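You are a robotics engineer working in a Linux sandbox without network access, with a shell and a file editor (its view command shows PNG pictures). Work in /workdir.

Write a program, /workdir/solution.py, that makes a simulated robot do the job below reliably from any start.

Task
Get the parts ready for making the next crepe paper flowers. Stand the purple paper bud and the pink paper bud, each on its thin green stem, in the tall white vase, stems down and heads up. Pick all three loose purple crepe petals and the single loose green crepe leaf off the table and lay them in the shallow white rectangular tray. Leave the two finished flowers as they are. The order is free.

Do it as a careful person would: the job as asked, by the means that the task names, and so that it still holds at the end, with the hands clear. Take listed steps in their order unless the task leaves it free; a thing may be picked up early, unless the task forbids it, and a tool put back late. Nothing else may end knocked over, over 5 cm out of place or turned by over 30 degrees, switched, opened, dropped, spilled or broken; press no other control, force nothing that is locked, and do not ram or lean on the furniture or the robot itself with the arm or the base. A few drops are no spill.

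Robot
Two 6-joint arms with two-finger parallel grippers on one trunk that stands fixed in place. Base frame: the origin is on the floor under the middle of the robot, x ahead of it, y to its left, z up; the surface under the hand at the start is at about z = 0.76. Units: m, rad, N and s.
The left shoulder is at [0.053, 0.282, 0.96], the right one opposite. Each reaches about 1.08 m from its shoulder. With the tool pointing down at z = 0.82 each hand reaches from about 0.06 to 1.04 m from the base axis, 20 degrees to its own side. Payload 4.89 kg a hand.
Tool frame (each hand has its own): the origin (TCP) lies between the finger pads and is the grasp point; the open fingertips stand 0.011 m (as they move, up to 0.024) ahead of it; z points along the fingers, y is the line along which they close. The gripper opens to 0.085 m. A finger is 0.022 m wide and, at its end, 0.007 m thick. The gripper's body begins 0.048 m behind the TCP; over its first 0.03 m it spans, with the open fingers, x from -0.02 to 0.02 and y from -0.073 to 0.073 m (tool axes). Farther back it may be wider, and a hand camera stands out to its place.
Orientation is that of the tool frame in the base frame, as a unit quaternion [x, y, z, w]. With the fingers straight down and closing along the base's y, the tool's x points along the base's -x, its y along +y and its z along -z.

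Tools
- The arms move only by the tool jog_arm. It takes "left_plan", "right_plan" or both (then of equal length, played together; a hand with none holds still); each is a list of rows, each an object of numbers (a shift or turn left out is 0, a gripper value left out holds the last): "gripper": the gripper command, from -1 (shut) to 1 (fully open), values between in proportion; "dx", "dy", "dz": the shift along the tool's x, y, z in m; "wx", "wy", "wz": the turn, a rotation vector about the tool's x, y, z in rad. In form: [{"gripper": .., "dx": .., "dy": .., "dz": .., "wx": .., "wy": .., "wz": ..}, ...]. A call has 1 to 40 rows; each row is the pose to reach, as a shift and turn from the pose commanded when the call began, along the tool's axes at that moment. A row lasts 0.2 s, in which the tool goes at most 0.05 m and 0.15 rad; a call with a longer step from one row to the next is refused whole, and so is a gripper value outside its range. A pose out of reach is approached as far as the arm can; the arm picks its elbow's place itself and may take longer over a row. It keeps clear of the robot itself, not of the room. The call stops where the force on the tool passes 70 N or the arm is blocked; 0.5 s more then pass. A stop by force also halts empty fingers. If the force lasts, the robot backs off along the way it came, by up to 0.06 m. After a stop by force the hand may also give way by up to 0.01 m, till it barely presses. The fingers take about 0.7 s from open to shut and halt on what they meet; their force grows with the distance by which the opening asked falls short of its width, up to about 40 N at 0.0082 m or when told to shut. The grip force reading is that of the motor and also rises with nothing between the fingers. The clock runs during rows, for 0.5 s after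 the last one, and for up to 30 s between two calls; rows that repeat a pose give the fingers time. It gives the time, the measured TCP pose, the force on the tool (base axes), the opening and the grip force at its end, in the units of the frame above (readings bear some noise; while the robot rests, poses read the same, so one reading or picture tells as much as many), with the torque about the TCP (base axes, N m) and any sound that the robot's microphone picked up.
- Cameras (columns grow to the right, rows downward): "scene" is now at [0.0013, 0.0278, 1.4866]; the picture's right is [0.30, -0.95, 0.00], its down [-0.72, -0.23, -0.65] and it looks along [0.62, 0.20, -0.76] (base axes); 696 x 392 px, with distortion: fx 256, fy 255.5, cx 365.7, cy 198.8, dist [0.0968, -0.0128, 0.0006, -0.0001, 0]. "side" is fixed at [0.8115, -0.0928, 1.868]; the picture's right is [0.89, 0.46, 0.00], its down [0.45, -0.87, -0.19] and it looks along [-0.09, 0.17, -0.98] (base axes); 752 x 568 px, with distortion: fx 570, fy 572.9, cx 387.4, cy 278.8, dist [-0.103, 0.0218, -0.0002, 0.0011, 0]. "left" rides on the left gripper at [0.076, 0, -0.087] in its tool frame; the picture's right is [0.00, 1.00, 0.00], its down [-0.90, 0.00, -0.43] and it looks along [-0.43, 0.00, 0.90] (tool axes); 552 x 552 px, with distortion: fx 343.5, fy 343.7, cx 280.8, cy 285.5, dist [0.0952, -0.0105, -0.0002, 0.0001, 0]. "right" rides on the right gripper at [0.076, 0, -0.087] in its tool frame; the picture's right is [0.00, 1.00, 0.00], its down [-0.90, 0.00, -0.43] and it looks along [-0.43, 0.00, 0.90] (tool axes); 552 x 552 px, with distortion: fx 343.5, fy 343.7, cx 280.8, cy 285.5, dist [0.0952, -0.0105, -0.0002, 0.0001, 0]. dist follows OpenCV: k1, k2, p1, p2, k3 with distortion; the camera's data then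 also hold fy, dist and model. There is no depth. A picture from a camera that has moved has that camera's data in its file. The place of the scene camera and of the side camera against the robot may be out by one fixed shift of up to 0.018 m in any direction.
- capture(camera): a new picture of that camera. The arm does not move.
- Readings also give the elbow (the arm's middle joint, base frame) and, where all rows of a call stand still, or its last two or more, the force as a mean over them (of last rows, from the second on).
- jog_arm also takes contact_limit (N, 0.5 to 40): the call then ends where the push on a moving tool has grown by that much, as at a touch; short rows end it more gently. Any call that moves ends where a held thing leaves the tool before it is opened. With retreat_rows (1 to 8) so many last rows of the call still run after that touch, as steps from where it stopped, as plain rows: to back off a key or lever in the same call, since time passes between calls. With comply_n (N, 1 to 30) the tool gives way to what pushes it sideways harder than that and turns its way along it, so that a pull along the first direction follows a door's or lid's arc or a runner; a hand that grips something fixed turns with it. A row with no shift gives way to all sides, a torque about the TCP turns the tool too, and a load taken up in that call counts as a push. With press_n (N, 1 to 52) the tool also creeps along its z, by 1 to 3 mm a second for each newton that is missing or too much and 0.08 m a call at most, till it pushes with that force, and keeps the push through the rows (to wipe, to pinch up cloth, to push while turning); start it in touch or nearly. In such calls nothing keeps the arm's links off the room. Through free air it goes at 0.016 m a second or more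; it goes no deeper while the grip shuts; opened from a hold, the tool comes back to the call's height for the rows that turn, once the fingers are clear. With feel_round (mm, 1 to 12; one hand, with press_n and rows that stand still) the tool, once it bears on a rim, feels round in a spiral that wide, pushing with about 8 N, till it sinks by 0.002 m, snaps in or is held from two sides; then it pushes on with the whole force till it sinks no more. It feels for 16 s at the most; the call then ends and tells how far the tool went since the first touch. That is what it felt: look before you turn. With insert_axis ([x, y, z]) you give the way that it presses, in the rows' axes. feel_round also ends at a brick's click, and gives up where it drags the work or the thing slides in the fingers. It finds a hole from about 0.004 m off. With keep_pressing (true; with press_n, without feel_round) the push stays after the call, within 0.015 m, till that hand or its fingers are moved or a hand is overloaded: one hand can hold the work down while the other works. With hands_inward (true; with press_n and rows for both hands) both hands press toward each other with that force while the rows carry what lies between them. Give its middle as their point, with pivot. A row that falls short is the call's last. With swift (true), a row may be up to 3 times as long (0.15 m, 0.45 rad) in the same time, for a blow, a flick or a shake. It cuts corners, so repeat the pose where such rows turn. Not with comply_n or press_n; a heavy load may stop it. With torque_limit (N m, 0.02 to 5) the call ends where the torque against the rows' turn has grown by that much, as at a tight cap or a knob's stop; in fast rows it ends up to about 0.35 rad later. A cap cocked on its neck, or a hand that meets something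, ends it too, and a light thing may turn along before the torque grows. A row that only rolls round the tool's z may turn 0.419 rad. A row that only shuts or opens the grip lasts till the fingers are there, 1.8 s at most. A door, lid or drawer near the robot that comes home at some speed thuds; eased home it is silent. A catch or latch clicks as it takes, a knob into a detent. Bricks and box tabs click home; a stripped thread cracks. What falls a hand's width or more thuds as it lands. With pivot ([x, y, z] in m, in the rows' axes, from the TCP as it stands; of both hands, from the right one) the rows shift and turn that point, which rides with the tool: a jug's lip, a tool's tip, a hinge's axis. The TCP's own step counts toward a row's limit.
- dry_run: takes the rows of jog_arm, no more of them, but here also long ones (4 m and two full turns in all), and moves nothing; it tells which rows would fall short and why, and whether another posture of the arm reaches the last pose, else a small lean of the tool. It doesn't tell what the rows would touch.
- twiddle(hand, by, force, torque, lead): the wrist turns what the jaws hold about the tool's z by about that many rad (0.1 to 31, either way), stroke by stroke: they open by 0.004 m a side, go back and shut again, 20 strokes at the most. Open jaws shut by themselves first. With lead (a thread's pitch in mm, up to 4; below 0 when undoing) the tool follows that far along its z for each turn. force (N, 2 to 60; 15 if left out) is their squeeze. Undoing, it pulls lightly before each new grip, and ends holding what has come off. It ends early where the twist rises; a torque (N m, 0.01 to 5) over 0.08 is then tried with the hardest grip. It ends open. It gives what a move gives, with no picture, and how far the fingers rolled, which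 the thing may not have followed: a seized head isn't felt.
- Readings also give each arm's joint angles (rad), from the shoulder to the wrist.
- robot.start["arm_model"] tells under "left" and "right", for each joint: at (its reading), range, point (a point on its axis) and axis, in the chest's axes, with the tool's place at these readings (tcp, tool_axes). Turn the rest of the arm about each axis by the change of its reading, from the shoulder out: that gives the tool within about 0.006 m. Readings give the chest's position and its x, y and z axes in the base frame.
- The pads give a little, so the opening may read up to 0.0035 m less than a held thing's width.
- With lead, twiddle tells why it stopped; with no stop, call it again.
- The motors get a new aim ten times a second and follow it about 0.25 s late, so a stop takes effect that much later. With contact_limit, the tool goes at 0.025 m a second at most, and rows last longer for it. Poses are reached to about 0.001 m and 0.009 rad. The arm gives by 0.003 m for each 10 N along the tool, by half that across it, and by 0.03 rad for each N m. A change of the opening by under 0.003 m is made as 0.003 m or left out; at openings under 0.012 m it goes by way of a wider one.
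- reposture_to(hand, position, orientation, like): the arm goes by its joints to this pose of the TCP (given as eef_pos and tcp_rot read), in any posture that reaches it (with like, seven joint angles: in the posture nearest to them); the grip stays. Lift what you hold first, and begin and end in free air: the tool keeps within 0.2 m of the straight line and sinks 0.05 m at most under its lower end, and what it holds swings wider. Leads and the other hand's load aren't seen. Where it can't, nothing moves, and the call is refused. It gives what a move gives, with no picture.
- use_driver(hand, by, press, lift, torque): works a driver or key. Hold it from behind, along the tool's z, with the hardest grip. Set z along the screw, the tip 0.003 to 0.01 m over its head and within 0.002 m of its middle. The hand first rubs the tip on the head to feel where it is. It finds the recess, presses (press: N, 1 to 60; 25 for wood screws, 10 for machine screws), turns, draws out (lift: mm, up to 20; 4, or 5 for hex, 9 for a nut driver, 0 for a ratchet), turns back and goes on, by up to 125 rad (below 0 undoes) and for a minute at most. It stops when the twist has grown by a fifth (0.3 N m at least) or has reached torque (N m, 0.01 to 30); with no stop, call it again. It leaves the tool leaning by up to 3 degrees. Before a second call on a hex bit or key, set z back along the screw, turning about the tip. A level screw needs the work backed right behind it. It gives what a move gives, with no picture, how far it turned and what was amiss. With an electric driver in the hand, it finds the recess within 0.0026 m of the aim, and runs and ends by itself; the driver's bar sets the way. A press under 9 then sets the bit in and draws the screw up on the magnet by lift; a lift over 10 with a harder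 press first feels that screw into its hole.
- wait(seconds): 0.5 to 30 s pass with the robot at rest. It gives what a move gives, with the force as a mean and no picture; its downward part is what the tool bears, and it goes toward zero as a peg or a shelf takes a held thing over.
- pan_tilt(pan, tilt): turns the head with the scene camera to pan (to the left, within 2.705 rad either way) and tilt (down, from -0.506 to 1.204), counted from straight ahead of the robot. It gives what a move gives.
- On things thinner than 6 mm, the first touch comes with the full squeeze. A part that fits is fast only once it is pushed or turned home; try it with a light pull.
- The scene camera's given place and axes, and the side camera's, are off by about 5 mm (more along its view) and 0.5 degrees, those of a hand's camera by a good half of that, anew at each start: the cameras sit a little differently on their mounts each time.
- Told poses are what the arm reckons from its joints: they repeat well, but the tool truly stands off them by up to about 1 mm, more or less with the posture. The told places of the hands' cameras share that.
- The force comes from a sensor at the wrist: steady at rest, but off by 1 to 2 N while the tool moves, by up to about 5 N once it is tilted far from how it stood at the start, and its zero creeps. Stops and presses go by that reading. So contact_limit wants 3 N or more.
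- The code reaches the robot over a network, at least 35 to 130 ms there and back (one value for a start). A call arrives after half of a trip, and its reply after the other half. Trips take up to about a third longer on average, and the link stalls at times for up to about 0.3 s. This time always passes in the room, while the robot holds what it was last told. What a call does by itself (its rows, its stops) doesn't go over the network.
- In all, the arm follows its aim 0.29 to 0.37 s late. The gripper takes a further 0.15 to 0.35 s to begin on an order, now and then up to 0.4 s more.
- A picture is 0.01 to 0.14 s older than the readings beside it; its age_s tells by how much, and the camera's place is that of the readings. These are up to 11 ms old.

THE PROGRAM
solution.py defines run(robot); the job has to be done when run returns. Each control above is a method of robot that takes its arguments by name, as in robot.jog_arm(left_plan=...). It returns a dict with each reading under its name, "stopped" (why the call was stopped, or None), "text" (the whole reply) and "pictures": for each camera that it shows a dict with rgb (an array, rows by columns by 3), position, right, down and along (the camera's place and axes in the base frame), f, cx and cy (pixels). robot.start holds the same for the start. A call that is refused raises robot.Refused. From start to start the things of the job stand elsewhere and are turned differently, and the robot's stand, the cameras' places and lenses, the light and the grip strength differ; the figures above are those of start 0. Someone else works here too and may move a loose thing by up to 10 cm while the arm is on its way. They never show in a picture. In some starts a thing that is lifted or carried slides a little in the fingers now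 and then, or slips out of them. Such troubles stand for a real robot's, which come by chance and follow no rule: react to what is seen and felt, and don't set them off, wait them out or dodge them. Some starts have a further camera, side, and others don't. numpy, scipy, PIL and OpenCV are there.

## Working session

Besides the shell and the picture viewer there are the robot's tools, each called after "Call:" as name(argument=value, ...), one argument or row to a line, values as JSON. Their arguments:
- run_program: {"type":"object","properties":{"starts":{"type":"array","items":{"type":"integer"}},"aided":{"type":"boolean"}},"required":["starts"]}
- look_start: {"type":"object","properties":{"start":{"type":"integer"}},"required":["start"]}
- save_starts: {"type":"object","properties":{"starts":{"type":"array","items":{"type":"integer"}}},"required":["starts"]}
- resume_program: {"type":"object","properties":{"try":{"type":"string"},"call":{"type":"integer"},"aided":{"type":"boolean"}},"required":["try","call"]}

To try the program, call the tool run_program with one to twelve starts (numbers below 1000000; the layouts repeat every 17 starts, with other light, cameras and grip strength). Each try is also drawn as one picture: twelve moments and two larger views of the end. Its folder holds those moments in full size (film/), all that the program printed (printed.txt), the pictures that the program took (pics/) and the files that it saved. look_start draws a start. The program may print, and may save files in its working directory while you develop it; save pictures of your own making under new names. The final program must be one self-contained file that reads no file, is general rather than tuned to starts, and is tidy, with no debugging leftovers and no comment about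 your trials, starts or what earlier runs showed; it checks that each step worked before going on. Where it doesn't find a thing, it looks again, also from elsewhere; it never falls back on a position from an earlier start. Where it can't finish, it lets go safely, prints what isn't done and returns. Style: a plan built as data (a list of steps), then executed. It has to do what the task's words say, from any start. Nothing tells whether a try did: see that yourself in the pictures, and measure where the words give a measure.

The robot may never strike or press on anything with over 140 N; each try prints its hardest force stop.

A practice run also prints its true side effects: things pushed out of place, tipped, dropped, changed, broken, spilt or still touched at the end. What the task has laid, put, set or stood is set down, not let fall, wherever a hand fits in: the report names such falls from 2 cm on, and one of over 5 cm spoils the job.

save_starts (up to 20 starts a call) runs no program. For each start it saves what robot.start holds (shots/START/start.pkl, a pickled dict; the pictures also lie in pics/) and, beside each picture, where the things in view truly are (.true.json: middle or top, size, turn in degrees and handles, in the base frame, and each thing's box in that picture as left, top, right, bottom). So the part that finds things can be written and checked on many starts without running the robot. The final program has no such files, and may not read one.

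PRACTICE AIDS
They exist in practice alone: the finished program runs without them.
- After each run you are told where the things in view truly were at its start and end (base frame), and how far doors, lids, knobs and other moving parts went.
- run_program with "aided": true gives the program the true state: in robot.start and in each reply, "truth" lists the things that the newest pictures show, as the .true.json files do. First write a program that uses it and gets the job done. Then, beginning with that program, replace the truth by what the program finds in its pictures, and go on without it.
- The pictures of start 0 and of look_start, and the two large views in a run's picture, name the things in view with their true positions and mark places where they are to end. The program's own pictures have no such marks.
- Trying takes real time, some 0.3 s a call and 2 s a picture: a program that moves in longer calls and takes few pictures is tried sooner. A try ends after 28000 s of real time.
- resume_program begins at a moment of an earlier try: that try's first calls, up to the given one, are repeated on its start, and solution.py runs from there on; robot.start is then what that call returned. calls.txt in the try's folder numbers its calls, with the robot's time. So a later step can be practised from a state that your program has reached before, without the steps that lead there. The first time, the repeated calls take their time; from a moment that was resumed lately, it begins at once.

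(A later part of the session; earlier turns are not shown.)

```bash
cd /workdir; cat src/b_see.py
```

```text
# ---------------------------------------------------------------- seeing

Tray = namedtuple("Tray", "middle yaw")
Piece = namedtuple("Piece", "middle axis length width outline")
Bud = namedtuple("Bud", "end axis")


def on_bud(bud, along):
    """The point of a bud that lies so far from the free end of its stem."""
    return bud.end + np.multiply.outer(along, bud.axis)


def bud_in(matrix, bud):
    """A bud given in the frame of a pose, in the base frame."""
    return Bud(placed(matrix, bud.end)[0], matrix[:3, :3] @ bud.axis)


def grip_at(along, pitch, depth):
    """A bud in the tool frame, held at this point of its stem by fingers that slant toward the stem's end."""
    axis = -heading(pitch)[..., [0, 2, 1]]
    return Bud(np.multiply.outer(depth, UP) - np.asarray(along)[..., None] * axis, axis)


def held_at(grip):
    """How far from the end of its stem a bud passes between the fingers."""
    return -grip.end[0] / grip.axis[0]


class Picture:
    """A picture of a hand camera, sorted by colour, with the camera's geometry."""

    def __init__(self, data, opening, in_the_way):
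        self.eye = np.array(data["position"], float)
        self.axes = np.array([data["right"], data["down"], data["along"]], float)
        self.focal = np.array([data["f"], data.get("fy", data["f"])], float)
        self.centre = np.array([data["cx"], data["cy"]], float)
        self.dist = np.array(data.get("dist", np.zeros(5)), float)
        rgb = cv2.GaussianBlur(np.asarray(data["rgb"], np.float32) / 255, (0, 0), 0.7)
        hue, saturation, value = cv2.split(cv2.cvtColor(rgb, cv2.COLOR_RGB2HSV))
        chroma = saturation * value
        self.masks = {
            "purple": (hue > 255) & (hue < 314) & ((saturation < 0.7) | (hue < 297)) & (chroma > 0.2),
            "pink": (hue > 322) & (saturation > 0.33) & (chroma > 0.25),
            "green": (hue > 62) & (hue < 135) & (saturation > 0.3) & (chroma > 0.13),
            "white": (saturation < 0.25) & (value > 0.62),
            "coloured": (saturation > 0.36) & (value > 0.2) & ((hue < 150) | (hue > 250)),
        }
        self.grey = rgb.min(axis=2)
        self.neutral = ((saturation < 0.3) & (value > 0.3)).astype(np.float32)
        self.seen = ~self._own_hand(opening)
        self.clear = self.seen & ~self.behind(in_the_way)

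    def _own_hand(self, opening):
        """The pixels that the camera's own gripper covers."""
        half, tip = opening / 2, finger_reach(opening)
        pad = grid([-0.012, 0.012], [half - 0.001, half + 0.009], [tip + 0.002, tip - 0.04])
        link = np.vstack([grid([-0.018, 0.018], [half - 0.001, half + 0.027], [tip - 0.036]),
                          grid([-0.02, 0.02], [min(half, 0.03) - 0.001, 0.075], [-0.052])])
        palm = grid([-0.02, 0.02], [0.0, 0.075], [-0.052])
        tool_to_camera = np.array([[0, 1, 0], [-0.903, 0, -0.43], [-0.43, 0, 0.903]])
        mask = np.zeros(self.grey.shape, np.uint8)
        for part, side in product((pad, link, palm), (1, -1)):
            local = (part * [1, side, 1] - CAMERA_IN_TOOL) @ tool_to_camera.T
            corners = local[:, :2] / local[:, 2:] * self.focal + self.centre
            cv2.fillConvexPoly(mask, cv2.convexHull(corners.astype(np.int32)), 1)
        return cv2.dilate(mask, np.ones((15, 15), np.uint8)) > 0

    def project(self, points):
        """The pixels of points (far outside the picture if out of view), and their depths."""
        local = (points - self.eye) @ self.axes.T
        depth = local[..., 2]
        xy = local[..., :2] / np.maximum(depth, 1e-3)[..., None]
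        r2 = np.minimum(dot(xy, xy), 2.5)[..., None]
        return xy * (1 + self.dist[0] * r2 + self.dist[1] * r2 ** 2) * self.focal + self.centre, depth

    def lift(self, pixels, height):
        """Where the rays of pixels pass this height over the table."""
        bent = (np.asarray(pixels, float) - self.centre) / self.focal
        xy = bent
        for _ in range(6):
            r2 = dot(xy, xy)[..., None]
            xy = bent / (1 + self.dist[0] * r2 + self.dist[1] * r2 ** 2)
        rays = xy @ self.axes[:2] + self.axes[2]
        return self.eye + rays * (TABLE + height - self.eye[2]) / rays[..., 2:]

    def sample(self, image, points):
        """The values of an image at the places of points; 0 outside the picture."""
        pixels, _ = self.project(points)
        return map_coordinates(np.asarray(image, np.float32), [pixels[..., 1], pixels[..., 0]], order=1)

    def depth_in(self, mask, points):
        """How far inside a mask points seem to lie; below 0 outside of it."""
        mask = mask.astype(np.uint8)
        inside = cv2.distanceTransform(mask, cv2.DIST_L2, 5) - cv2.distanceTransform(1 - mask, cv2.DIST_L2, 5)
        return self.sample(inside, points) * self.project(points)[1] / self.focal[0]

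    def outlines(self, mask):
        contours, _ = cv2.findContours(mask.astype(np.uint8), cv2.RETR_EXTERNAL, cv2.CHAIN_APPROX_NONE)
        return [c[:, 0].astype(float) for c in contours if len(c) >= 12]

    def behind(self, spheres):
        """The pixels that balls cover."""
        mask = np.zeros(self.grey.shape, np.uint8)
        for pixel, depth, radius in zip(*self.project(spheres[:, :3]), spheres[:, 3]):
            if depth > 1.2 * radius:
                size = 1.2 * radius / depth * self.focal[0] + 2
                cv2.circle(mask, (int(pixel[0]), int(pixel[1])), int(size), 1, -1)
        return mask > 0

    def covered_by(self, loops, grow=0):
        """The pixels inside the hull of each set of points."""
        mask = np.zeros(self.grey.shape, np.uint8)
        for loop in loops:
            pixels, depth = self.project(loop)
            if depth.min() > 0.02:
                cv2.fillConvexPoly(mask, cv2.convexHull(np.rint(pixels).astype(np.int32)), 1)
        return cv2.dilate(mask, np.ones((2 * grow + 1,) * 2, np.uint8)) > 0


def shape_of(outline):
    """Area, centroid and long axis of a closed, level outline."""
    m = cv2.moments(((outline - outline[0])[:, :2] * 1000).astype(np.float32))
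    area = max(m["m00"], 1e-6)
    centroid = outline[0] + np.array([m["m10"], m["m01"], 0.0]) / area / 1000
    return area * 1e-6, centroid, heading(0.5 * np.arctan2(2 * m["mu11"], m["mu20"] - m["mu02"]))


def find_pieces(picture, kind):
    """The petals or leaves that a picture shows whole, each with its axis from the tip to the blunt end."""
    paper, found = PAPERS[kind], []
    for pixels in picture.outlines(picture.masks[paper.colour] & picture.seen):
        outline = picture.lift(pixels, 0.002)
        area, centroid, axis = shape_of(outline)
        along, across = (outline - centroid) @ axis, (outline - centroid) @ np.cross(UP, axis)
        length, width = np.ptp(along), np.ptp(across)
        if not (0.85 < length / paper.length < 1.15 and 0.4 < width / paper.width < 1.3
                and 0.4 < area / paper.area < 1.3 and area > 0.5 * length * width):
            continue
        halo = outline + 0.006 * unit(outline - centroid)
        if picture.sample(picture.seen, halo).min() < 0.5 or picture.sample(picture.masks["pink"], halo).mean() > 0.2:
            continue
        middle = at_height(centroid + axis * (along.max() + along.min()) / 2, TABLE)
        front, back = (np.ptp(across[way > way.max() - 0.004]) for way in (along, -along))
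        found.append(Piece(middle, axis if front > back else -axis, length, width, outline))
    return found


def end_of(piece, inward):
    """The end of a piece from which it runs this way."""
    along = piece.outline @ inward
    return at_height(piece.outline[along < along.min() + 0.002].mean(axis=0) - 0.001 * inward, TABLE)


def lies_still(picture, kind, piece):
    """Whether a picture shows a piece in the place where it was."""
    inner = piece.middle + 0.7 * (piece.outline - piece.middle)
    covered = picture.sample(picture.masks[PAPERS[kind].colour] & picture.seen, inner).mean()
    return covered > 0.7 * max(picture.sample(picture.seen, inner).mean(), 0.4)


def find_lying_buds(picture, kind):
    """The buds of this kind on the table: a head of its colour on a green line."""
    green = cv2.GaussianBlur(picture.masks["green"].astype(np.float32), (0, 0), 1.0)
    stem = np.linspace(0.03, HEAD_MIDDLE - 0.005, 40)
    angles, offsets = grid(np.add.outer([0, np.pi], steps(0.5, 0.006)).ravel(), steps(0.004, 0.001)).T
    found = []
    for pixels in picture.outlines(picture.masks[BUDS[kind]] & picture.seen):
        outline = picture.lift(pixels, 0.009)
        area, head, long_axis = shape_of(outline)
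        if not (0.0005 < area < 0.0019 and 0.04 < np.ptp(outline @ long_axis) < 0.075 and picture.project(head)[1] > 0):
            continue
        down = heading(bearing(long_axis) + angles)
        aside = np.cross(UP, down)[:, None]
        lines = head + offsets[:, None, None] * aside + stem[:, None] * down[:, None]
        flanks = np.maximum(picture.sample(green, lines + 0.008 * aside), picture.sample(green, lines - 0.008 * aside))
        shown = np.maximum(picture.sample(picture.seen, lines).sum(axis=1), 0.5 * len(stem))
        scores = (picture.sample(green, lines) * (1 - flanks)).sum(axis=1) / shown - 0.3 * np.abs(np.sin(angles))
        k = np.argmax(scores)
        if scores[k] > 0.4:
            head, end = picture.project(head + offsets[k] * aside[k] + np.outer([0.0, HEAD_MIDDLE], down[k]))[0]
            head, end = picture.lift(head, 0.011), picture.lift(end, STEM_RADIUS)
            found.append(Bud(head - HEAD_MIDDLE * unit(head - end), unit(head - end)))
    return found


def outline_of(thing):
    """Points round a piece, or along a bud."""
    return thing.outline if isinstance(thing, Piece) else on_bud(thing, np.linspace(0, BUD_LENGTH, 9))


def middle_of(thing):
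    return thing.middle if isinstance(thing, Piece) else on_bud(thing, BUD_LENGTH / 2)


def find_held_piece(picture, kind, tool):
    """The angle by which the piece between the fingers points off the tool's x; None if none is there."""
    angles, radii = steps(1.0, 0.02), np.arange(0.008, 0.1, 0.002)
    spokes = PINCH_IN_TOOL + heading(angles)[:, None] * radii[:, None]
    covered = picture.sample(picture.masks[PAPERS[kind].colour], placed(tool, spokes)) > 0.5
    joined = np.logical_and.accumulate(covered.any(axis=0))
    if not joined[radii < 0.03].all():
        return None
    return np.average(angles, weights=(covered & joined) @ radii ** 2)


def find_held_bud(picture, kind, tool, expected):
    """The grip on a bud that fits a picture best, in the tool frame; None if no head of its colour is there."""
    def misfit(mask, points, radii, cap):
        lacking = radii - picture.depth_in(mask, placed(tool, points))
        shown = picture.sample(picture.seen, placed(tool, points)) > 0.5
        return np.where(shown, np.minimum(np.maximum(lacking, -0.4 * lacking), cap), 0.7 * cap).mean(axis=1)

    size = int(0.005 * picture.focal[0] / norm(origin(tool) - picture.eye)) * 2 + 1
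    thin_green = cv2.morphologyEx(picture.masks["green"].astype(np.uint8), cv2.MORPH_TOPHAT, np.ones((size, size)))
    colour = picture.masks[BUDS[kind]]
    stem = np.linspace(0.01, STEM_LENGTH - 0.01, 36) - held_at(expected)
    choices = grid(np.arange(0.02, STEM_LENGTH + 0.005, 0.005), steps(1.52, 0.04), 0.012 + steps(0.02, 0.005))
    for cap, step in ((0.008, 0.002), (0.005, 0.001), (0.004, 0.0)):
        ends, axes = (values[:, None] for values in grip_at(*choices.T))
        heads = ends + HEAD_STATIONS[:, None] * axes
        costs = (misfit(colour, heads, HEAD_RADII, 0.015) + 0.004 * np.abs(choices[:, 0] - held_at(expected))
                 + misfit(thin_green, ends + (choices[:, :1] + stem)[..., None] * axes, STEM_RADIUS, cap))
        k = np.argmin(costs)
        best, choices = choices[k], choices[k] + step * grid(steps(4, 1), steps(24, 4), steps(3, 1))
    return grip_at(*best) if picture.sample(colour, placed(tool, heads[k])).mean() > 0.5 else None


def find_head(pictures, kind, vase):
    """Where the head of a bud stands over the vase's mouth, counted from its foot; two pictures must agree."""
    places = grid(steps(0.045, 0.003), steps(0.045, 0.003), VASE_FLOOR + HEAD_MIDDLE + steps(0.009, 0.003))
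    points = vase + places[:, None] + np.outer(steps(0.012, 0.006), UP)
    cover = np.sort([p.sample(p.masks[BUDS[kind]], points).mean(axis=1) for p in pictures], axis=0)[-2]
    return places[cover > 0.9 * cover.max()].mean(axis=0) if cover.max() > 0.55 else None


def vase_rings(middle, count=24):
    """Circles round the vase at the heights of its profile."""
    ring = heading(np.linspace(0, 2 * np.pi, count, endpoint=False))
    return middle + VASE_HEIGHTS[:, None, None] * UP + VASE_RADII[:, None, None] * ring


def vase_edge(picture, places):
    """Points on the vase with outward directions, and which of them lie on its outline."""
    points = vase_rings(np.zeros(3)).reshape(-1, 3) + at_height(places, TABLE)[:, None]
    outward = unit(level(vase_rings(np.zeros(3)).reshape(-1, 3)))
    rays = points - picture.eye
    on_outline = np.ones(points.shape[:2], bool)
    for height, radius in zip(VASE_HEIGHTS, VASE_RADII):
        crossing = picture.eye + rays * ((TABLE + height - picture.eye[2]) / rays[..., 2])[..., None]
        on_outline &= span(crossing - places[:, None]) > radius - 0.0008
    return points, outward, on_outline


def tray_rim(tray, inset=0.0):
    """Points along the tray's rim, and their outward directions."""
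    sides = np.linspace(-0.8, 0.8, 12)
    local = np.vstack([grid([-1, 1], sides), grid(sides, [-1, 1])])
    outward = np.where(np.abs(local) == 1, local, 0.0)
    basis = np.stack([heading(tray.yaw), heading(tray.yaw + np.pi / 2)], axis=-2)
    middle = at_height(tray.middle, TABLE + TRAY_HEIGHT)[..., None, :]
    return middle + (local * TRAY_HALF - inset * outward) @ basis, outward @ basis


def tray_edge(picture, places):
    points, outward = tray_rim(Tray(places, places[:, 2]))
    return points, outward, np.ones(points.shape[:2], bool)


def edge_match(pictures, edge, places, band):
    """How well white meets dark along a thing's outline at each place, and how much of it shows."""
    total, shown = np.zeros(len(places)), np.zeros(len(places))
    for picture in pictures:
        points, outward, on_outline = edge(picture, places)
        inner, outer = points - band * outward, points + band * outward
        weight = on_outline * picture.sample(picture.clear, outer) / on_outline.sum(axis=1, keepdims=True)
        step = picture.sample(picture.grey, inner) - picture.sample(picture.grey, outer)
        total += (weight * np.tanh(step / 0.15) * picture.sample(picture.neutral, inner)).sum(axis=1)
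        shown += weight.sum(axis=1)
    return total / (shown + 0.15), shown


def fit_edge(pictures, edge, places, turn_step):
    """The best of the places (x, y, yaw) for a white thing, refined; None if none fits."""
    if not len(places):
        return None
    scores, _ = edge_match(pictures, edge, places, 0.007)
    best, best_score = None, 0.45
    for _ in range(3):
        place = places[np.argmax(scores)]
        scores[span(places - place) < 0.04] = -1
        for step, band in ((0.003, 0.004), (0.001, 0.0025)):
            turns = steps(3, 1) * step * turn_step if turn_step else [0.0]
            near = place + grid(steps(3 * step, step), steps(3 * step, step), turns)
            fine, _ = edge_match(pictures, edge, near, band)
            place = near[np.argmax(fine)]
        if fine.max() > best_score:
            best, best_score = place, fine.max()
    return best


def where_shown(pictures, places, offsets, mask_of):
    """The places at which a mask holds at these offsets, in most of the pictures that show them."""
    points = at_height(places, TABLE)[:, None] + offsets
    hits = sum(p.sample(mask_of(p) & p.clear, points).sum(axis=1) for p in pictures)
    shown = sum(p.sample(p.clear, points).sum(axis=1) for p in pictures)
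    return places[(shown > 0.15 * len(offsets)) & (hits > 0.6 * shown)]


def search_area(near):
    """Places a centimetre apart: round a point, or all over the reachable part of the table."""
    if near is None:
        return grid(np.arange(0.25, 1.12, 0.01), np.arange(-0.75, 0.65, 0.01), [0.0])
    return level(near) + grid(steps(MOVED_AT_MOST, 0.01), steps(MOVED_AT_MOST, 0.01), [0.0])


def find_vase(pictures, near=None):
    """The middle of the vase's foot."""
    body = vase_rings(np.zeros(3), 6)[[1, 3, 5]].reshape(-1, 3) * [0.85, 0.85, 1]
    places = where_shown(pictures, search_area(near), body, lambda p: (p.neutral > 0) & (p.grey > 0.42))
    place = fit_edge(pictures, vase_edge, places, 0)
    return None if place is None else at_height(place, TABLE)


def find_tray(pictures, before=None):
    """The tray: anywhere, or near to where it was before and with its ends told apart as they were."""
    floor = grid(steps(0.04, 0.02), steps(0.04, 0.02), [TRAY_HEIGHT])
    places = where_shown(pictures, search_area(before and before.middle), floor,
                         lambda p: p.masks["white"] | p.masks["purple"] | p.masks["green"])
    places = where_shown(pictures, places, floor * [1.2, 1.2, 1],
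                         lambda p: cv2.dilate(p.masks["white"].astype(np.uint8), np.ones((41, 41))) > 0)
    yaw = before.yaw if before else 0.0
    places = (places[:, None] + np.outer(yaw + steps(np.pi / 2, np.pi / 20), UP)).reshape(-1, 3)
    place = fit_edge(pictures, tray_edge, places, 10)
    return None if place is None else Tray(at_height(place, TABLE), place[2])


def tray_stays(picture, tray):
    """Whether the part of the rim that a close picture shows is where it was."""
    inner, outer = tray_rim(tray, 0.009)[0], tray_rim(tray, -0.009)[0]
    shown = picture.sample(picture.clear, inner) * picture.sample(picture.clear, outer)
    brighter = picture.sample(picture.grey, inner) > picture.sample(picture.grey, outer) + 0.1
    return shown @ brighter > 0.8 * max(shown.sum(), 8)


def in_tray(tray, points, inset=0.0):
    """Which points lie within the tray's rim."""
    local = (points - tray.middle) @ heading(tray.yaw + np.array([0, np.pi / 2])).T
    return np.all(np.abs(local) < TRAY_HALF - inset, axis=-1)


class Clutter:
    """What a picture from above shows round a thing: flat things, and bulky ones such as the flowers."""

    def __init__(self, picture, tray, own_outline=None):
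        self.picture = picture
        things = picture.masks["coloured"] | picture.masks["white"]
        if own_outline is not None:
            things &= ~picture.covered_by([own_outline], 3)
        flat = picture.covered_by([tray_rim(tray, -0.012)[0]] + [p.outline for p in find_pieces(picture, "leaf")], 3)
        flat |= picture.masks["purple"]
        bulky = cv2.morphologyEx((things & ~flat).astype(np.uint8), cv2.MORPH_OPEN, np.ones((13, 13), np.uint8))
        bulky = (cv2.dilate(bulky, np.ones((25, 25), np.uint8)) > 0) & things & ~flat
        self.layers = [(cv2.distanceTransform((~mask).astype(np.uint8), cv2.DIST_L2, 5), height)
                       for mask, height in ((things, FLAT_HEIGHT), (bulky, CLUTTER_HEIGHT))]

    def room(self, spheres):
        """How far each ball stays from these things."""
        centres, gaps = spheres[..., :3], []
        pixels, depth = self.picture.project(centres)
        for distances, height in self.layers:
            aside = map_coordinates(distances, [pixels[..., 1], pixels[..., 0]], order=1, mode="nearest")
            gaps.append(past_corner(aside * depth / self.picture.focal[0], centres[..., 2] - TABLE - height))
        return np.min(gaps, axis=0) - spheres[..., 3]


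class Scene:
    """What is known of the table: the vase, the buds in it, the tray and the loose things."""

    def __init__(self):
        self.vase = self.tray = None
        self.heads, self.loose = {}, {}

    def read(self, pictures):
        """Find everything anew. What more pictures show comes first."""
        self.vase = find_vase(pictures)
        self.tray = (self.tray and find_tray(pictures, self.tray)) or find_tray(pictures)
        for kind in (*PAPERS, *BUDS):
            sightings = [thing for picture in pictures for thing in self.loose_in(picture, kind)]
            middles = np.array([middle_of(thing) for thing in sightings]).reshape(-1, 3)
            same = cdist(middles, middles) < 0.03
            order = np.argsort(-same.sum(axis=1), kind="stable")
            self.loose[kind] = [sightings[k] for k in order if not same[k, :k].any()]

    def loose_in(self, picture, kind):
        """The things of a kind that a picture shows on the table, not in the tray or the vase."""
        if kind in BUDS:
            return find_lying_buds(picture, kind)
        pieces = find_pieces(picture, kind)
        if self.tray is not None:
            pieces = [piece for piece in pieces if in_tray(self.tray, piece.outline).mean() < 0.8]
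        if self.vase is not None:
            to_heads = self.vase + (VASE_FLOOR + HEAD_MIDDLE) * UP - picture.eye
            pieces = [piece for piece in pieces if norm(np.cross(to_heads, unit(piece.middle - picture.eye))) > 0.045]
        return pieces

    def follow_vase(self, picture):
        """Keep track of the vase, if a picture shows most of it."""
        found = None if self.vase is None else find_vase([picture], self.vase)
        if found is not None and edge_match([picture], vase_edge, found[None], 0.004)[1][0] > 0.6:
            self.vase = found

    def room(self, spheres, slack=0.0):
        """How far each ball stays from the shelf, the trunk, the vase and its buds. Slack allows for a moved vase."""
        centres = spheres[..., :3]
        shelf = SHELF_FRONT if self.vase is None else max(SHELF_FRONT, self.vase[0] - 0.03)
        gaps = [np.maximum(shelf - centres[..., 0], SHELF_BOTTOM - centres[..., 2]), span(centres) - TRUNK_RADIUS]
        height = centres[..., 2] - TABLE
        above = height - (VASE_FLOOR + BUD_LENGTH if slack and self.heads else VASE_HEIGHT)
        if self.vase is None:
            gaps.append(above)
        else:
            aside = span(centres - self.vase) - np.interp(height, VASE_HEIGHTS, VASE_RADII) - slack
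            gaps.append(past_corner(aside, above))
            gaps += [norm(centres - self.vase - head) - 0.025 for head in self.heads.values()]
        return np.min(gaps, axis=0) - spheres[..., 3]
```

```bash
cd /workdir; cat src/c_move.py
```

```text
# ---------------------------------------------------------------- moving

# What a hand holds, and how: for a bud, the bud in the tool frame; for a piece, its angle against the tool's x.
Load = namedtuple("Load", "kind grip")


def hand_balls(opening):
    """Balls that cover a gripper and its camera, in the tool frame."""
    half, tip = opening / 2, finger_reach(opening)
    pad = balls(grid([-0.006, 0.006], [half + 0.003], tip - np.array([0.006, 0.016, 0.026])), 0.006)
    links = [[0, half + 0.012, tip - 0.044, 0.016], [0, half / 2 + 0.031, -0.044, 0.018],
             [0, half / 4 + 0.043, -0.067, 0.021], [0, 0.015, -0.068, 0.022]]
    body = [[0, 0, -0.095, 0.034], [-0.036, 0, -0.097, 0.027], [0.045, 0, -0.1, 0.025], [0.078, 0, -0.095, 0.028]]
    shaft = balls(grid([0.0], [0.0], [-0.125, -0.155, -0.19]), 0.042)
    finger = np.vstack([pad, links])
    return np.vstack([finger, finger * [1, -1, 1, 1], body, shaft])


def load_balls(load):
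    """Balls that cover what a hand holds, in the tool frame."""
    if load is None:
        return np.zeros((0, 4))
    if load.kind in PAPERS:
        along = np.arange(0.015, PAPERS[load.kind].length - 0.02, 0.012)
        return balls(PINCH_IN_TOOL + np.outer(along, heading(load.grip)), 0.017)
    return np.vstack([balls(on_bud(load.grip, np.arange(0, STEM_LENGTH, 0.015)), STEM_RADIUS),
                      balls(on_bud(load.grip, HEAD_MIDDLE + steps(0.018, 0.018)), HEAD_RADIUS)])


class Arm:
    """The links of one arm, elbow up, with their lengths taken from the robot's own model."""

    def __init__(self, model, chest):
        points, normal = np.array(model["point"]) + chest, np.array(model["axis"][1])
        pointing = np.array(model["tool_axes"][2])
        self.base = at_height(points[0], points[1, 2])
        self.offsets = (points - self.base) @ normal
        flat = points - np.outer(self.offsets, normal)
        self.upper, self.fore = norm(flat[3] - flat[1]), norm(flat[4] - flat[3])
        self.wrist = (points[6] - points[5]) @ unit(np.cross(pointing, normal))
        self.tool = (np.array(model["tcp"]) + chest - points[5]) @ pointing

    def links(self, poses):
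        """Balls that cover the forearm and wrist at tool poses, and which poses are well within reach."""
        pointing = poses[:, :3, 2]
        hub = origin(poses) - self.tool * pointing
        out = span(hub - self.base)
        swing = bearing(hub - self.base) - np.arcsin(np.clip(self.offsets[5] / out, -1, 1))
        ahead, normal = heading(swing), heading(swing + np.pi / 2)
        link = unit(np.cross(pointing, normal))
        wrist = hub - self.wrist * link
        far, high = dot(wrist - self.base, ahead), wrist[:, 2] - self.base[2]
        cosine = (far ** 2 + high ** 2 - self.upper ** 2 - self.fore ** 2) / (2 * self.upper * self.fore)
        bend = np.arccos(np.clip(cosine, -1, 1))
        lean = np.arctan2(far, high) - np.arctan2(self.fore * np.sin(bend), self.upper + self.fore * np.cos(bend))
        droop = np.arctan2(dot(link, ahead), link[:, 2])
        reached = ((bend > 0.28) & (bend < 2.6) & (droop > -0.3) & (droop < 2.15) & (out > 0.27)
                   & (lean + bend + np.pi / 2 - droop < 4.45) & (np.abs(dot(pointing, normal)) < 0.9)
                   & (dot(poses[:, :3, 0], link) < 0.982))
        elbow = self.base + self.upper * (np.sin(lean)[:, None] * ahead + np.cos(lean)[:, None] * UP)
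        fore_end = wrist + (self.offsets[4] - self.offsets[5]) * normal
        forearm = [elbow + part * (fore_end - elbow) for part in np.linspace(0, 1, 6)]
        return balls(np.stack([hub, wrist, (wrist + fore_end) / 2, *forearm], axis=1), 0.062), reached


class Rig:
    """The two arms with their cameras: moves that are checked before and after."""

    def __init__(self, robot, scene):
        self.robot, self.scene, self.reading = robot, scene, robot.start
        chest = np.array(robot.start["chest position"])
        self.arms = {hand: Arm(robot.start["arm_model"][hand], chest) for hand in HANDS}
        self.loads = dict.fromkeys(HANDS)
        self.camera_errors = {hand: np.zeros(3) for hand in HANDS}

    def pose(self, hand):
        axes = Rotation.from_quat(self.reading[hand + "_tcp_rot"]).as_matrix()
        return pose(np.array(self.reading[hand + "_eef_pos"]), axes[:, 0], axes[:, 2])

    def is_at(self, hand, goal):
        off = np.abs(self.pose(hand) - goal)
        return origin(off).max() < 0.004 and off.max() < 0.02

    def opening(self, hand):
        return self.reading[hand + "_finger_gap"]

    def body(self, hand, poses, opening=None):
        """Balls that cover an arm, its hand and its load at each pose, and which poses are within reach."""
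        opening = self.opening(hand) if opening is None else opening
        local = np.vstack([hand_balls(opening), load_balls(self.loads[hand])])
        links, reached = self.arms[hand].links(poses)
        return np.concatenate([balls_in(poses, local), links], axis=1), reached

    def body_now(self, hand):
        return self.body(hand, self.pose(hand)[None])[0][0]

    def room(self, hand, poses, opening=None, clutter=None, slack=0.0, alone=False):
        """How far an arm stays from everything else at each pose; -1 where it is out of reach."""
        spheres, reached = self.body(hand, poses, opening)
        gaps = self.scene.room(spheres, slack)
        if slack:
            gaps[spheres[..., 2] - spheres[..., 3] < TABLE + CLUTTER_HEIGHT] = -1
        if clutter is not None:
            gaps = np.minimum(gaps, clutter.room(spheres))
        if not alone:
            gaps = np.minimum(gaps, apart(spheres, self.body_now(OTHER[hand])))
        return np.where(reached, gaps.min(axis=1), -1)

    def room_to_approach(self, hand, poses, opening=None, clutter=None):
        """The least room on the way to each pose, along the fingers."""
        return np.min([self.room(hand, backed_off(poses, part * APPROACH), opening, clutter, alone=True)
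                       for part in (0, 0.3, 0.6, 1)], axis=0)

    def twist(self, hand, poses):
        """How far each pose has the camera turned from the side of the arm's own base."""
        return angle_between(poses[:, :3, 0], unit(level(self.arms[hand].base - origin(poses))))

    def see(self, hand):
        tool, load = self.pose(hand), load_balls(self.loads[hand])
        data = dict(self.robot.capture(camera=hand)["pictures"][hand])
        data["position"] = data["position"] + tool[:3, :3] @ self.camera_errors[hand]
        in_the_way = np.vstack([self.body_now(OTHER[hand]), balls_in(tool, load)])
        return Picture(data, self.opening(hand), in_the_way)

    def jog(self, hand, rows, **options):
        self.reading = self.robot.jog_arm(**{hand + "_plan": rows}, **options)
        return self.reading["stopped"]

    def follow(self, hand, poses, opening=None, **options):
        """Lead a hand through poses. Returns why the robot stopped early, if it did."""
        jaws = {} if opening is None else {"gripper": 2 * opening / WIDE - 1}
        for first in range(0, len(poses), 22):
            local = np.linalg.inv(self.pose(hand)) @ poses[first:first + 22]
            numbers = np.hstack([origin(local), Rotation.from_matrix(local[:, :3, :3]).as_rotvec()])
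            rows = [dict(zip(("dx", "dy", "dz", "wx", "wy", "wz"), row), **jaws) for row in numbers.tolist()]
            if self.jog(hand, rows, **options):
                return self.reading["stopped"]
        return None

    def pass_through(self, hand, poses, opening=None, **options):
        stopped = self.follow(hand, poses, opening, **options)
        if stopped or norm(origin(self.pose(hand)) - origin(poses[-1])) > 0.012:
            raise Failed(f"the {hand} hand did not get to its place ({stopped or 'it fell short'})")

    def move(self, hand, goal, opening=None, pace=0.025, **options):
        """Go straight to a pose."""
        self.pass_through(hand, between(self.pose(hand), goal, pace), opening, **options)

    def feel(self, hand, goal):
        """Go slowly toward a pose, up to a light touch. Returns how far is left to go."""
        self.follow(hand, between(self.pose(hand), goal, 0.0045), contact_limit=LIGHT_TOUCH)
        return norm(origin(self.pose(hand)) - origin(goal))

    def set_jaws(self, hand, opening, stages=1, **options):
        widths = np.linspace(min(self.opening(hand), WIDE), opening, stages + 1)[1:]
        self.jog(hand, [{"gripper": 2 * width / WIDE - 1} for width in widths.tolist()], **options)

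    def way_out(self, hand, start, height, opening):
        """A pose in free air, at least so high, that a short straight move from a pose leads to.

        What is inside something, as a stem is in the vase, only goes straight up.
        """
        need = min(self.room(hand, start[None], opening)[0], 0.02) - 0.004
        rise = max(height - start[2, 3], 0.0) * UP
        aside = np.vstack([np.zeros(3)] + [far * heading(compass(8)) for far in (0.06, 0.12, 0.18) if need > -0.01])
        ends = shifted(np.repeat(start[None], len(aside), axis=0), rise + aside)
        for end in ends[self.room(hand, ends, opening, slack=0.1) > 0.02]:
            if self.room(hand, between(start, end, 0.02), opening).min() >= need:
                return end
        return None

    def routes(self, hand, goal, opening):
        """Ways to a pose that may be free, each as three legs: out, across and in."""
        start, pace = self.pose(hand), 0.035 if self.loads[hand] else 0.045
        for height in TABLE + np.array([0.12, 0.24, 0.32, 0.42, 0.5]):
            first, last = (self.way_out(hand, end, height, opening) for end in (start, goal))
            if first is None or last is None:
                continue
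            halfway = (origin(first) + origin(last)) / 2
            vias = [()] + [[halfway + far * way] for far in (0.1, 0.2) for way in heading(compass(6))]
            for via, long_way in product(vias, (False, True)):
                across = between(first, last, pace, via, long_way)
                yield between(start, first, pace), across, between(last, goal, pace)

    def travel(self, hand, goal, opening=None):
        """Go to a pose by the shortest free way. A load is not carried over the vase's mouth."""
        widest = max(self.opening(hand), opening or 0.0)
        if self.is_at(hand, goal) and opening is None:
            return
        if self.room(hand, goal[None], opening)[0] < 0:
            raise Failed(f"the {hand} hand has no room where it is to go")
        routes = sorted(self.routes(hand, goal, widest), key=lambda legs: sum(map(len, legs)))
        for legs in routes:
            across = legs[1]
            if self.room(hand, across, widest, slack=0.1).min() < 0.018:
                continue
            if self.loads[hand] and self.scene.vase is not None:
                from_vase = span(origin(across) - self.scene.vase)
                if from_vase.min() < min(0.12, from_vase[0], from_vase[-1]) - 0.01:
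                    continue
            for leg in legs:
                if len(leg) > 1 or not self.is_at(hand, leg[0]):
                    self.pass_through(hand, leg, opening)
            return
        raise Failed(f"the {hand} hand has no free way")

    def park(self, hand):
        self.travel(hand, pose([0.42, 0.5 * SIDE[hand], TABLE + 0.46], [-1.0, 0.0, 0.0], -UP))

    def look(self, hand, targets, sights, rolls=(0.0,), aside=0.0):
        """Take a picture of points, along a line of sight that is free, within reach and near to the first.

        The hand is rolled about that line by one of the rolls. With aside, the points lie to one side in the picture.
        """
        middle = (targets.min(axis=0) + targets.max(axis=0)) / 2
        sights, rolls = np.repeat(sights, len(rolls), axis=0), np.tile(rolls, len(sights))
        eyes = middle - sights
        poses = (pose(eyes, unit(level(self.arms[hand].base - middle)) - UP, sights)
                 @ pose(np.zeros(3), heading(rolls), 0.17 * heading(rolls) - aside * heading(rolls + np.pi / 2) + UP))
        poses = shifted(poses, -poses[:, :3, :3] @ CAMERA_IN_TOOL)
        eyes = eyes[:, None, None]
        rays = balls(eyes + np.linspace(0.4, 0.96, 24)[:, None, None] * (targets - eyes), 0.006)
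        blocked = np.minimum(self.scene.room(rays), apart(rays, self.body_now(OTHER[hand]))).min(axis=1) < 0
        costs = 5 * norm(sights - sights[0]) / norm(sights[0]) + 0.3 * np.abs(rolls) + 20 * blocked.mean(axis=1)
        opening = None if self.loads[hand] else WIDE
        k = cheapest(costs, self.room(hand, poses, opening), 0.025)
        if k is None:
            raise Failed(f"the {hand} hand has no place to look from")
        self.travel(hand, poses[k], opening)
        return self.see(hand)

    def look_down(self, hand, targets, distance, rolls=(0.0,), aside=0.0):
        tilted = [np.tan(tilt) * heading(compass(8)) - UP for tilt in (0.12, 0.24, 0.36, 0.5)]
        return self.look(hand, targets, distance * unit(np.vstack([-UP, *tilted])), rolls, aside)
```

```bash
cd /workdir; sed -n 1,330p src/d_job.py
```

```text
# ---------------------------------------------------------------- choosing grasps

def fingertips(tool, opening):
    """The outer corners of the fingertips."""
    corners = grid(either_way(FINGER_HALF), either_way(opening / 2 + FINGER_THICKNESS), [finger_reach(opening)])
    return placed(tool, corners)


def on_table(point, x, z, opening):
    """The tool pose whose fingertips just touch the table, with the fingers' line through a point."""
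    tool = pose(point, x, z)
    return backed_off(tool, (fingertips(tool, opening)[:, 2].min() - TABLE) / tool[2, 2])


def bearing_on(spot, x, z):
    """The tool pose in which the lowest part of the fingertips bears on a spot."""
    tool = pose(spot, x, z)
    tips = fingertips(tool, FINGERS_TOGETHER)
    return shifted(tool, spot - tips[tips[:, 2] < tips[:, 2].min() + 0.001].mean(axis=0))


def plan_pinch(rig, hand, kind, piece, clutter, deeper=0.0, need=0.004):
    """The pose in which upright fingers stand astride an end of a piece; None if there is no room."""
    poses, costs = [], []
    for (rank, (end, bite)), turn in product(enumerate(PAPERS[kind].bites.items()), either_way(0, 0.12, 0.25)):
        inward = end * piece.axis
        x = turned(inward, UP, turn)
        pinch = end_of(piece, inward) + (bite + deeper) * inward
        poses.append(on_table(pinch - FINGER_HALF * x, x, -UP, AROUND_TIP))
        costs.append(5 * abs(turn) + 2 * rank)
    k = cheapest(np.array(costs), rig.room_to_approach(hand, np.array(poses), AROUND_TIP, clutter), need)
    return None if k is None else poses[k]


def moved_by(piece, shift):
    return piece._replace(middle=piece.middle + shift, outline=piece.outline + shift)


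def plan_slide(rig, hand, kind, piece, clutter):
    """Where the fingertips bear on a piece, and the shift that takes it to where it can be pinched."""
    def room_at(poses):
        return rig.room_to_approach(hand, poses, FINGERS_TOGETHER, clutter)

    def edge_room(shift):
        return clutter.room(balls(piece.outline + shift, 0.004))

    sizes = np.array([piece.length * piece.axis, piece.width * np.cross(UP, piece.axis)])
    offsets = grid(either_way(0, 0.22), either_way(0, 0.22)) @ sizes
    leans = [(0, 0)] + [lean for far in either_way(0.2, 0.4, 0.6) for lean in ((far, 0), (0, far))]
    poses, costs = [], []
    for offset, x, (ahead, aside) in product(offsets, heading(bearing(piece.axis) + compass(12)), leans):
        poses.append(bearing_on(piece.middle + offset, x, ahead * x + aside * np.cross(UP, x) - UP))
        costs.append(15 * norm(offset) + 1.2 * abs(ahead) + 1.5 * abs(aside))
    at_start = room_at(np.array(poses))
    poses, costs, at_start = (np.array(values)[at_start > 0.002] for values in (poses, costs, at_start))
    for far in (0.04, 0.06, 0.08, 0.11, 0.14) if len(poses) else ():
        options = []
        for shift in far * heading(compass(16)):
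            if max(np.mean(edge_room(part * shift) < 0) for part in (0.33, 0.66, 1)) > np.mean(edge_room(0) < 0):
                continue
            if plan_pinch(rig, hand, kind, moved_by(piece, shift), clutter, need=0.014) is None:
                continue
            on_the_way = [rig.room(hand, shifted(poses, part * shift), FINGERS_TOGETHER, clutter, alone=True)
                          for part in (0.25, 0.5, 0.75)]
            room = np.min([at_start, *on_the_way, room_at(shifted(poses, shift))], axis=0)
            k = cheapest(costs + 0.1 * rig.twist(hand, poses), room, 0.002)
            if k is not None:
                gain = 60 * min(room[k], 0.014) + 10 * min(edge_room(shift).min(), 0.05)
                options.append((costs[k] - gain, poses[k], shift))
        if options:
            return min(options, key=lambda option: option[0])[1:]
    raise Failed("there is no room to take the piece or to slide it clear")


def plan_laying(rig, hand, tray, count):
    """The pose in which the held piece rests in the tray, beside so many others of its kind."""
    kind, swing = rig.loads[hand]
    paper = PAPERS[kind]
    spot = tray.middle + paper.shifts[count % len(paper.shifts)] * heading(tray.yaw)
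    leans = np.vstack([np.zeros(3), 0.22 * heading(compass(4))])
    poses, costs = [], []
    for (rank, turn), flip, lean in product(enumerate(paper.turns), (0, np.pi), leans):
        axis, x = heading(tray.yaw + turn + flip), heading(tray.yaw + turn + flip + swing)
        pinch = spot - (paper.middle - FINGER_HALF) * axis
        poses.append(shifted(on_table(pinch - FINGER_HALF * x, x, lean - UP, 0.0), (TRAY_FLOOR + 0.004) * UP))
        costs.append(abs(np.cos(turn) - np.cos(paper.turns[0])) + 0.05 * rank + 6 * norm(lean))
    poses = np.array(poses)
    turning = angle_between(poses[:, :3, 0], rig.pose(hand)[:3, 0])
    room = rig.room_to_approach(hand, poses, OFF_TIP)
    k = cheapest(np.array(costs) + 0.1 * rig.twist(hand, poses) + 0.2 * turning, room, 0.005)
    if k is None:
        raise Failed("there is no room for the hand at the tray")
    return poses[k]


def plan_way_in(rig, hand, hover):
    """The pose beside the tray from which a piece is carried in, so low that it cannot fall far."""
    starts = shifted(np.repeat(hover[None], 12, axis=0), 0.15 * heading(compass(12)))
    room = np.min([rig.room(hand, poses) for poses in (starts, backed_off(starts, APPROACH), (starts + hover) / 2)], axis=0)
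    k = cheapest(10 * span(origin(starts) - origin(rig.pose(hand))), room, 0.012)
    return hover if k is None else starts[k]


def plan_stem_grasp(rig, bud, clutter):
    """The hand to take a bud, and the pose in which its fingertips stand astride the stem, the camera toward its end.

    The other hand has to reach the vase. Leaning fingers close higher up, so the stem must lie high enough there.
    """
    choices = grid([0.118, 0.1, 0.08, 0.06], either_way(0, 0.09, 0.18, 0.225, 0.27, 0.32), either_way(0, 0.25))
    axis = unit(level(bud.axis))
    poses = np.array([on_table(on_bud(bud, along), -axis, turned(np.tan(pitch) * axis - UP, axis, roll), AROUND_STEM)
                      for along, roll, pitch in choices])
    tip_height = (AROUND_STEM / 2 + FINGER_THICKNESS) * np.abs(np.sin(choices[:, 1]))
    under_stem = on_bud(bud, choices[:, 0])[:, 2] - TABLE - tip_height
    costs = np.abs(choices - choices[0]) @ [10, 4, 5] + 600 * np.maximum(0.004 - under_stem, 0)
    hands = [hand for hand in HANDS if plan_insertion(rig, OTHER[hand], HIGH_GRIP)] or HANDS
    costs = [costs + 2 * span(middle_of(bud) - rig.arms[hand].base) for hand in hands]
    room = [rig.room_to_approach(hand, poses, AROUND_STEM, clutter) for hand in hands]
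    k = cheapest(np.ravel(costs), np.ravel(room), 0.004)
    if k is None:
        raise Failed("neither hand gets at the stem")
    return hands[k // len(poses)], poses[k % len(poses)]


LOW_GRIP, HIGH_GRIP = grip_at(0.11, 0.0, 0.012), grip_at(0.17, np.pi / 4, 0.016)


def holding(grip, bud, facing):
    """The tool pose that holds a bud so, with the fingers pointing this way round its stem."""
    return pose(bud.end, facing, bud.axis) @ np.linalg.inv(pose(grip.end, UP, grip.axis))


def grip_seen(tool, bud):
    """A bud in the frame of the tool that holds it, midway between the fingers."""
    end, axis = bud_in(np.linalg.inv(tool), bud)
    return Bud(end * [1, 0, 1], unit(axis * [1, 0, 1]))


def plan_handover(rig, giver, new_grip):
    """The pose in which one hand offers its bud upright, and the way that the other hand faces to take it."""
    taker, grip = OTHER[giver], rig.loads[giver].grip
    places = grid([0.62, 0.55, 0.69], either_way(0, 0.08, 0.16), TABLE + np.array([0.29, 0.25, 0.34]))
    facings = {hand: heading(-SIDE[hand] * 0.96) for hand in HANDS}
    offers = holding(grip, Bud(places, UP), facings[giver])
    takes = holding(new_grip, Bud(places, UP), facings[taker])
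    room = np.min([rig.room(hand, backed_off(poses, back), WIDE, slack=0.05, alone=True)
                   for hand, poses in ((giver, offers), (taker, takes)) for back in (0, 0.13)], axis=0)
    nearest = np.minimum(span(places - rig.scene.vase), span(places - rig.scene.tray.middle))
    k = cheapest(2 * norm(places - places[0]) - 5 * np.minimum(nearest, 0.18), room, 0.02)
    if k is None:
        raise Failed("there is no room to pass the bud from hand to hand")
    return offers[k], facings[taker]


def sunk_in_vase(grip, vase, facing, side):
    """The bud leaning a little to one side, as deep in the vase as the fingers' room in the mouth allows."""
    axis = unit(UP + 0.04 * facing + 0.07 * side * np.cross(UP, facing))
    mouth = vase + VASE_HEIGHT * UP
    depths, aheads = grid(VASE_HEIGHT - VASE_FLOOR - np.arange(0.002, 0.12, 0.002), np.arange(0, 0.009, 0.001)).T
    ends = mouth + np.outer(aheads, facing) - np.outer(depths, axis)
    rim = placed(np.linalg.inv(holding(grip, Bud(ends, axis), facing)), mouth + VASE_MOUTH * heading(compass(72)))
    rim[..., :2] = np.abs(rim[..., :2])
    room = norm(np.maximum(rim - [FINGER_HALF, OFF_STEM / 2 + FINGER_THICKNESS, FINGER_REACH], 0)).min(axis=1)
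    return Bud(ends[np.argmax(depths + 10 * np.minimum(room, 0.0045) + 0.1 * np.minimum(room, 0.01))], axis)


def over_vase(bud, depth):
    """A bud that stands in the vase, drawn out along its stem till its end is so far below the rim."""
    return Bud(on_bud(bud, (TABLE + VASE_HEIGHT - depth - bud.end[2]) / bud.axis[2]), bud.axis)


def side_views(facing, side):
    """Lines of sight across a held bud, the best one first."""
    turns, slopes, distances = grid(1.5 + np.array(either_way(*np.arange(24) * 0.13)), (0.7, 0.5, 0.95, 1.3), (0.5, 0.42, 0.34)).T
    sights = unit(heading(bearing(facing) - side * turns) - np.outer(slopes, UP))
    return (distances[:, None] * sights)[np.abs(sights @ np.cross(UP, facing)) > 0.5]


def plan_insertion(rig, hand, grip):
    """The way to face and the side to lean to, away from a bud that is in the vase already; None if out of reach."""
    scene, options = rig.scene, []
    straight = bearing(scene.vase - rig.arms[hand].base)
    for turn, side in product(either_way(0, 0.25, 0.5, 0.75, 1.0), (1, -1)):
        facing = heading(straight + turn)
        bud = sunk_in_vase(grip, scene.vase, facing, side)
        low, high = holding(grip, bud, facing), holding(grip, over_vase(bud, -0.025), facing)
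        stand_off = shifted(high, -0.14 * facing)
        links, reached = rig.arms[hand].links(np.array([low, backed_off(low, APPROACH), high, stand_off]))
        if not reached.all() or scene.room(links).min() < 0.02:
            continue
        own = np.vstack([hand_balls(OFF_STEM), load_balls(Load("purple bud", grip))])
        own = np.vstack([balls_in(tool, own) for tool in (low, shifted(low, 0.04 * UP))])
        gap = min([np.min(norm(own[:, :3] - scene.vase - head) - own[:, 3]) - HEAD_RADIUS
                   for head in scene.heads.values()] + [0.008])
        options.append((abs(turn + 0.3 * SIDE[hand]) - 80 * gap, facing, side))
    return min(options, key=lambda option: option[0])[1:] if options else None


# ---------------------------------------------------------------- the job

class Job:
    """The steps of the plan. Each looks before it acts, checks what it did, and raises Failed if that is amiss."""

    def __init__(self, robot):
        self.scene = Scene()
        self.rig = Rig(robot, self.scene)
        self.laid, self.covered = Counter(), Counter()
        self.troubles = []
        self.surveyed = False

    # Finding things

    def survey(self, wanted=None):
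        """Look over the table, and from further places till the vase, the tray and a wanted thing are found."""
        scene, rig = self.scene, self.rig
        pictures = [rig.look_down(hand, np.array([[x, y, TABLE]]), 0.55) for hand, x, y in SURVEY]
        scene.read(pictures)
        for hand, x, y in SEARCH:
            if scene.vase is not None and scene.tray is not None and (wanted is None or scene.loose[wanted]):
                break
            rig.park(OTHER[hand])
            pictures.append(rig.look_down(hand, np.array([[x, y, TABLE]]), 0.48))
            scene.read(pictures)
        if scene.vase is None or scene.tray is None:
            raise Failed("the vase and the tray are not both to be seen")
        self.surveyed = True

    def true_up_camera(self, hand):
        """Find how far a camera sits off its told place: the tray seems to shift when the hand turns round."""
        if self.scene.tray is None:
            self.survey()
        self.surveyed = False
        self.rig.park(OTHER[hand])
        middles, axes = [], []
        for roll in (-1.5, 1.5):
            self.look_at_tray(hand, 0.36, [roll])
            middles.append(self.scene.tray.middle[:2])
            axes.append(self.rig.pose(hand)[:2, :2])
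        error = np.linalg.solve(axes[0] - axes[1], middles[1] - middles[0])
        if norm(error) > 0.013:
            raise Failed("the tray did not stay in its place")
        self.rig.camera_errors[hand][:2] += error

    def next_loose(self, kind):
        if not (self.surveyed and self.scene.loose[kind]):
            self.survey(kind)
        if not self.scene.loose[kind]:
            raise Missing(f"no loose {kind} is to be seen")
        loose = self.scene.loose[kind]
        thing = loose.pop(int(np.argmin([self.tries_at(thing) for thing in loose])))
        self.troubles.append(middle_of(thing))
        return thing

    def tries_at(self, thing):
        return sum(span(place - middle_of(thing)) < 0.03 for place in self.troubles)

    def find_again(self, picture, kind, thing, within):
        def distance(found):
            return span(middle_of(found) - middle_of(thing))

        nearest = min(self.scene.loose_in(picture, kind), key=distance, default=None)
        return nearest if nearest is not None and distance(nearest) < within else None

    def look_closer(self, hand, kind, thing):
        """A loose thing as it lies now, and what is round it."""
        targets = outline_of(thing)[::len(outline_of(thing)) // 8]
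        picture = self.rig.look_down(hand, targets, 0.38, either_way(0, 1.2, 2.2))
        self.scene.follow_vase(picture)
        thing = self.find_again(picture, kind, thing, MOVED_AT_MOST)
        if thing is None:
            raise Failed(f"the {kind} is no longer where it was")
        own = thing.outline if kind in PAPERS else outline_of(thing)[:, None] + 0.005 * heading(compass(4))
        return thing, Clutter(picture, self.scene.tray, own.reshape(-1, 3))

    def land(self, hand, tool):
        """Bring the fingertips down on the table."""
        self.rig.move(hand, backed_off(tool, 0.016))
        below = backed_off(tool, -0.008)
        if self.rig.feel(hand, below) > 0.0125 and self.rig.feel(hand, below) > 0.016:
            raise Failed("the fingers met something above the table")

    def lift(self, hand):
        self.rig.move(hand, backed_off(self.rig.pose(hand), APPROACH), pace=0.02)

    # Petals and the leaf

    def lay_in_tray(self, kind):
        piece = self.next_loose(kind)
        hands = sorted(HANDS, key=lambda hand: span(piece.middle - self.rig.arms[hand].base))
        hand = hands[int(self.tries_at(piece) % 3 == 0)]
        self.rig.park(OTHER[hand])
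        self.take_piece(hand, kind, piece)
        self.lay_piece(hand, kind)
        self.check_tray(hand, kind)

    def take_piece(self, hand, kind, piece):
        """Pinch a piece and lift it. The bite is deeper after a miss, and where the piece lies arched."""
        rig, misses = self.rig, self.tries_at(piece) - 1
        for _ in range(LOOKS):
            piece, clutter = self.look_closer(hand, kind, piece)
            deeper = 0.003 * min(misses, 4) + 0.4 * max(0.92 * PAPERS[kind].width - piece.width, 0.0)
            tool, shift = plan_pinch(rig, hand, kind, piece, clutter, deeper), None
            if tool is None:
                tool, shift = plan_slide(rig, hand, kind, piece, clutter)
            rig.travel(hand, backed_off(tool, APPROACH), AROUND_TIP if shift is None else FINGERS_TOGETHER)
            if not lies_still(rig.see(hand), kind, piece):
                continue
            self.land(hand, tool)
            if shift is None:
                return self.pinch(hand, kind)
            self.slide(hand, shift)
            piece = moved_by(piece, shift)
        raise Failed(f"the {kind} does not come to lie where it can be taken")

    def slide(self, hand, shift):
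        start = self.rig.pose(hand)
        self.rig.move(hand, shifted(start, shift), pace=0.01, press_n=PRESS, insert_axis=(-start[2, :3]).tolist())
        self.lift(hand)

    def pinch(self, hand, kind):
        rig = self.rig
        rig.set_jaws(hand, 0.0, stages=2, press_n=PRESS)
        rig.move(hand, backed_off(rig.pose(hand), 0.018), pace=0.0045, contact_limit=SNAG)
        rig.loads[hand] = Load(kind, 0.0)
        self.lift(hand)
        self.check_piece(hand)

    def check_piece(self, hand):
        kind = self.rig.loads[hand].kind
        swing = find_held_piece(self.rig.see(hand), kind, self.rig.pose(hand))
```

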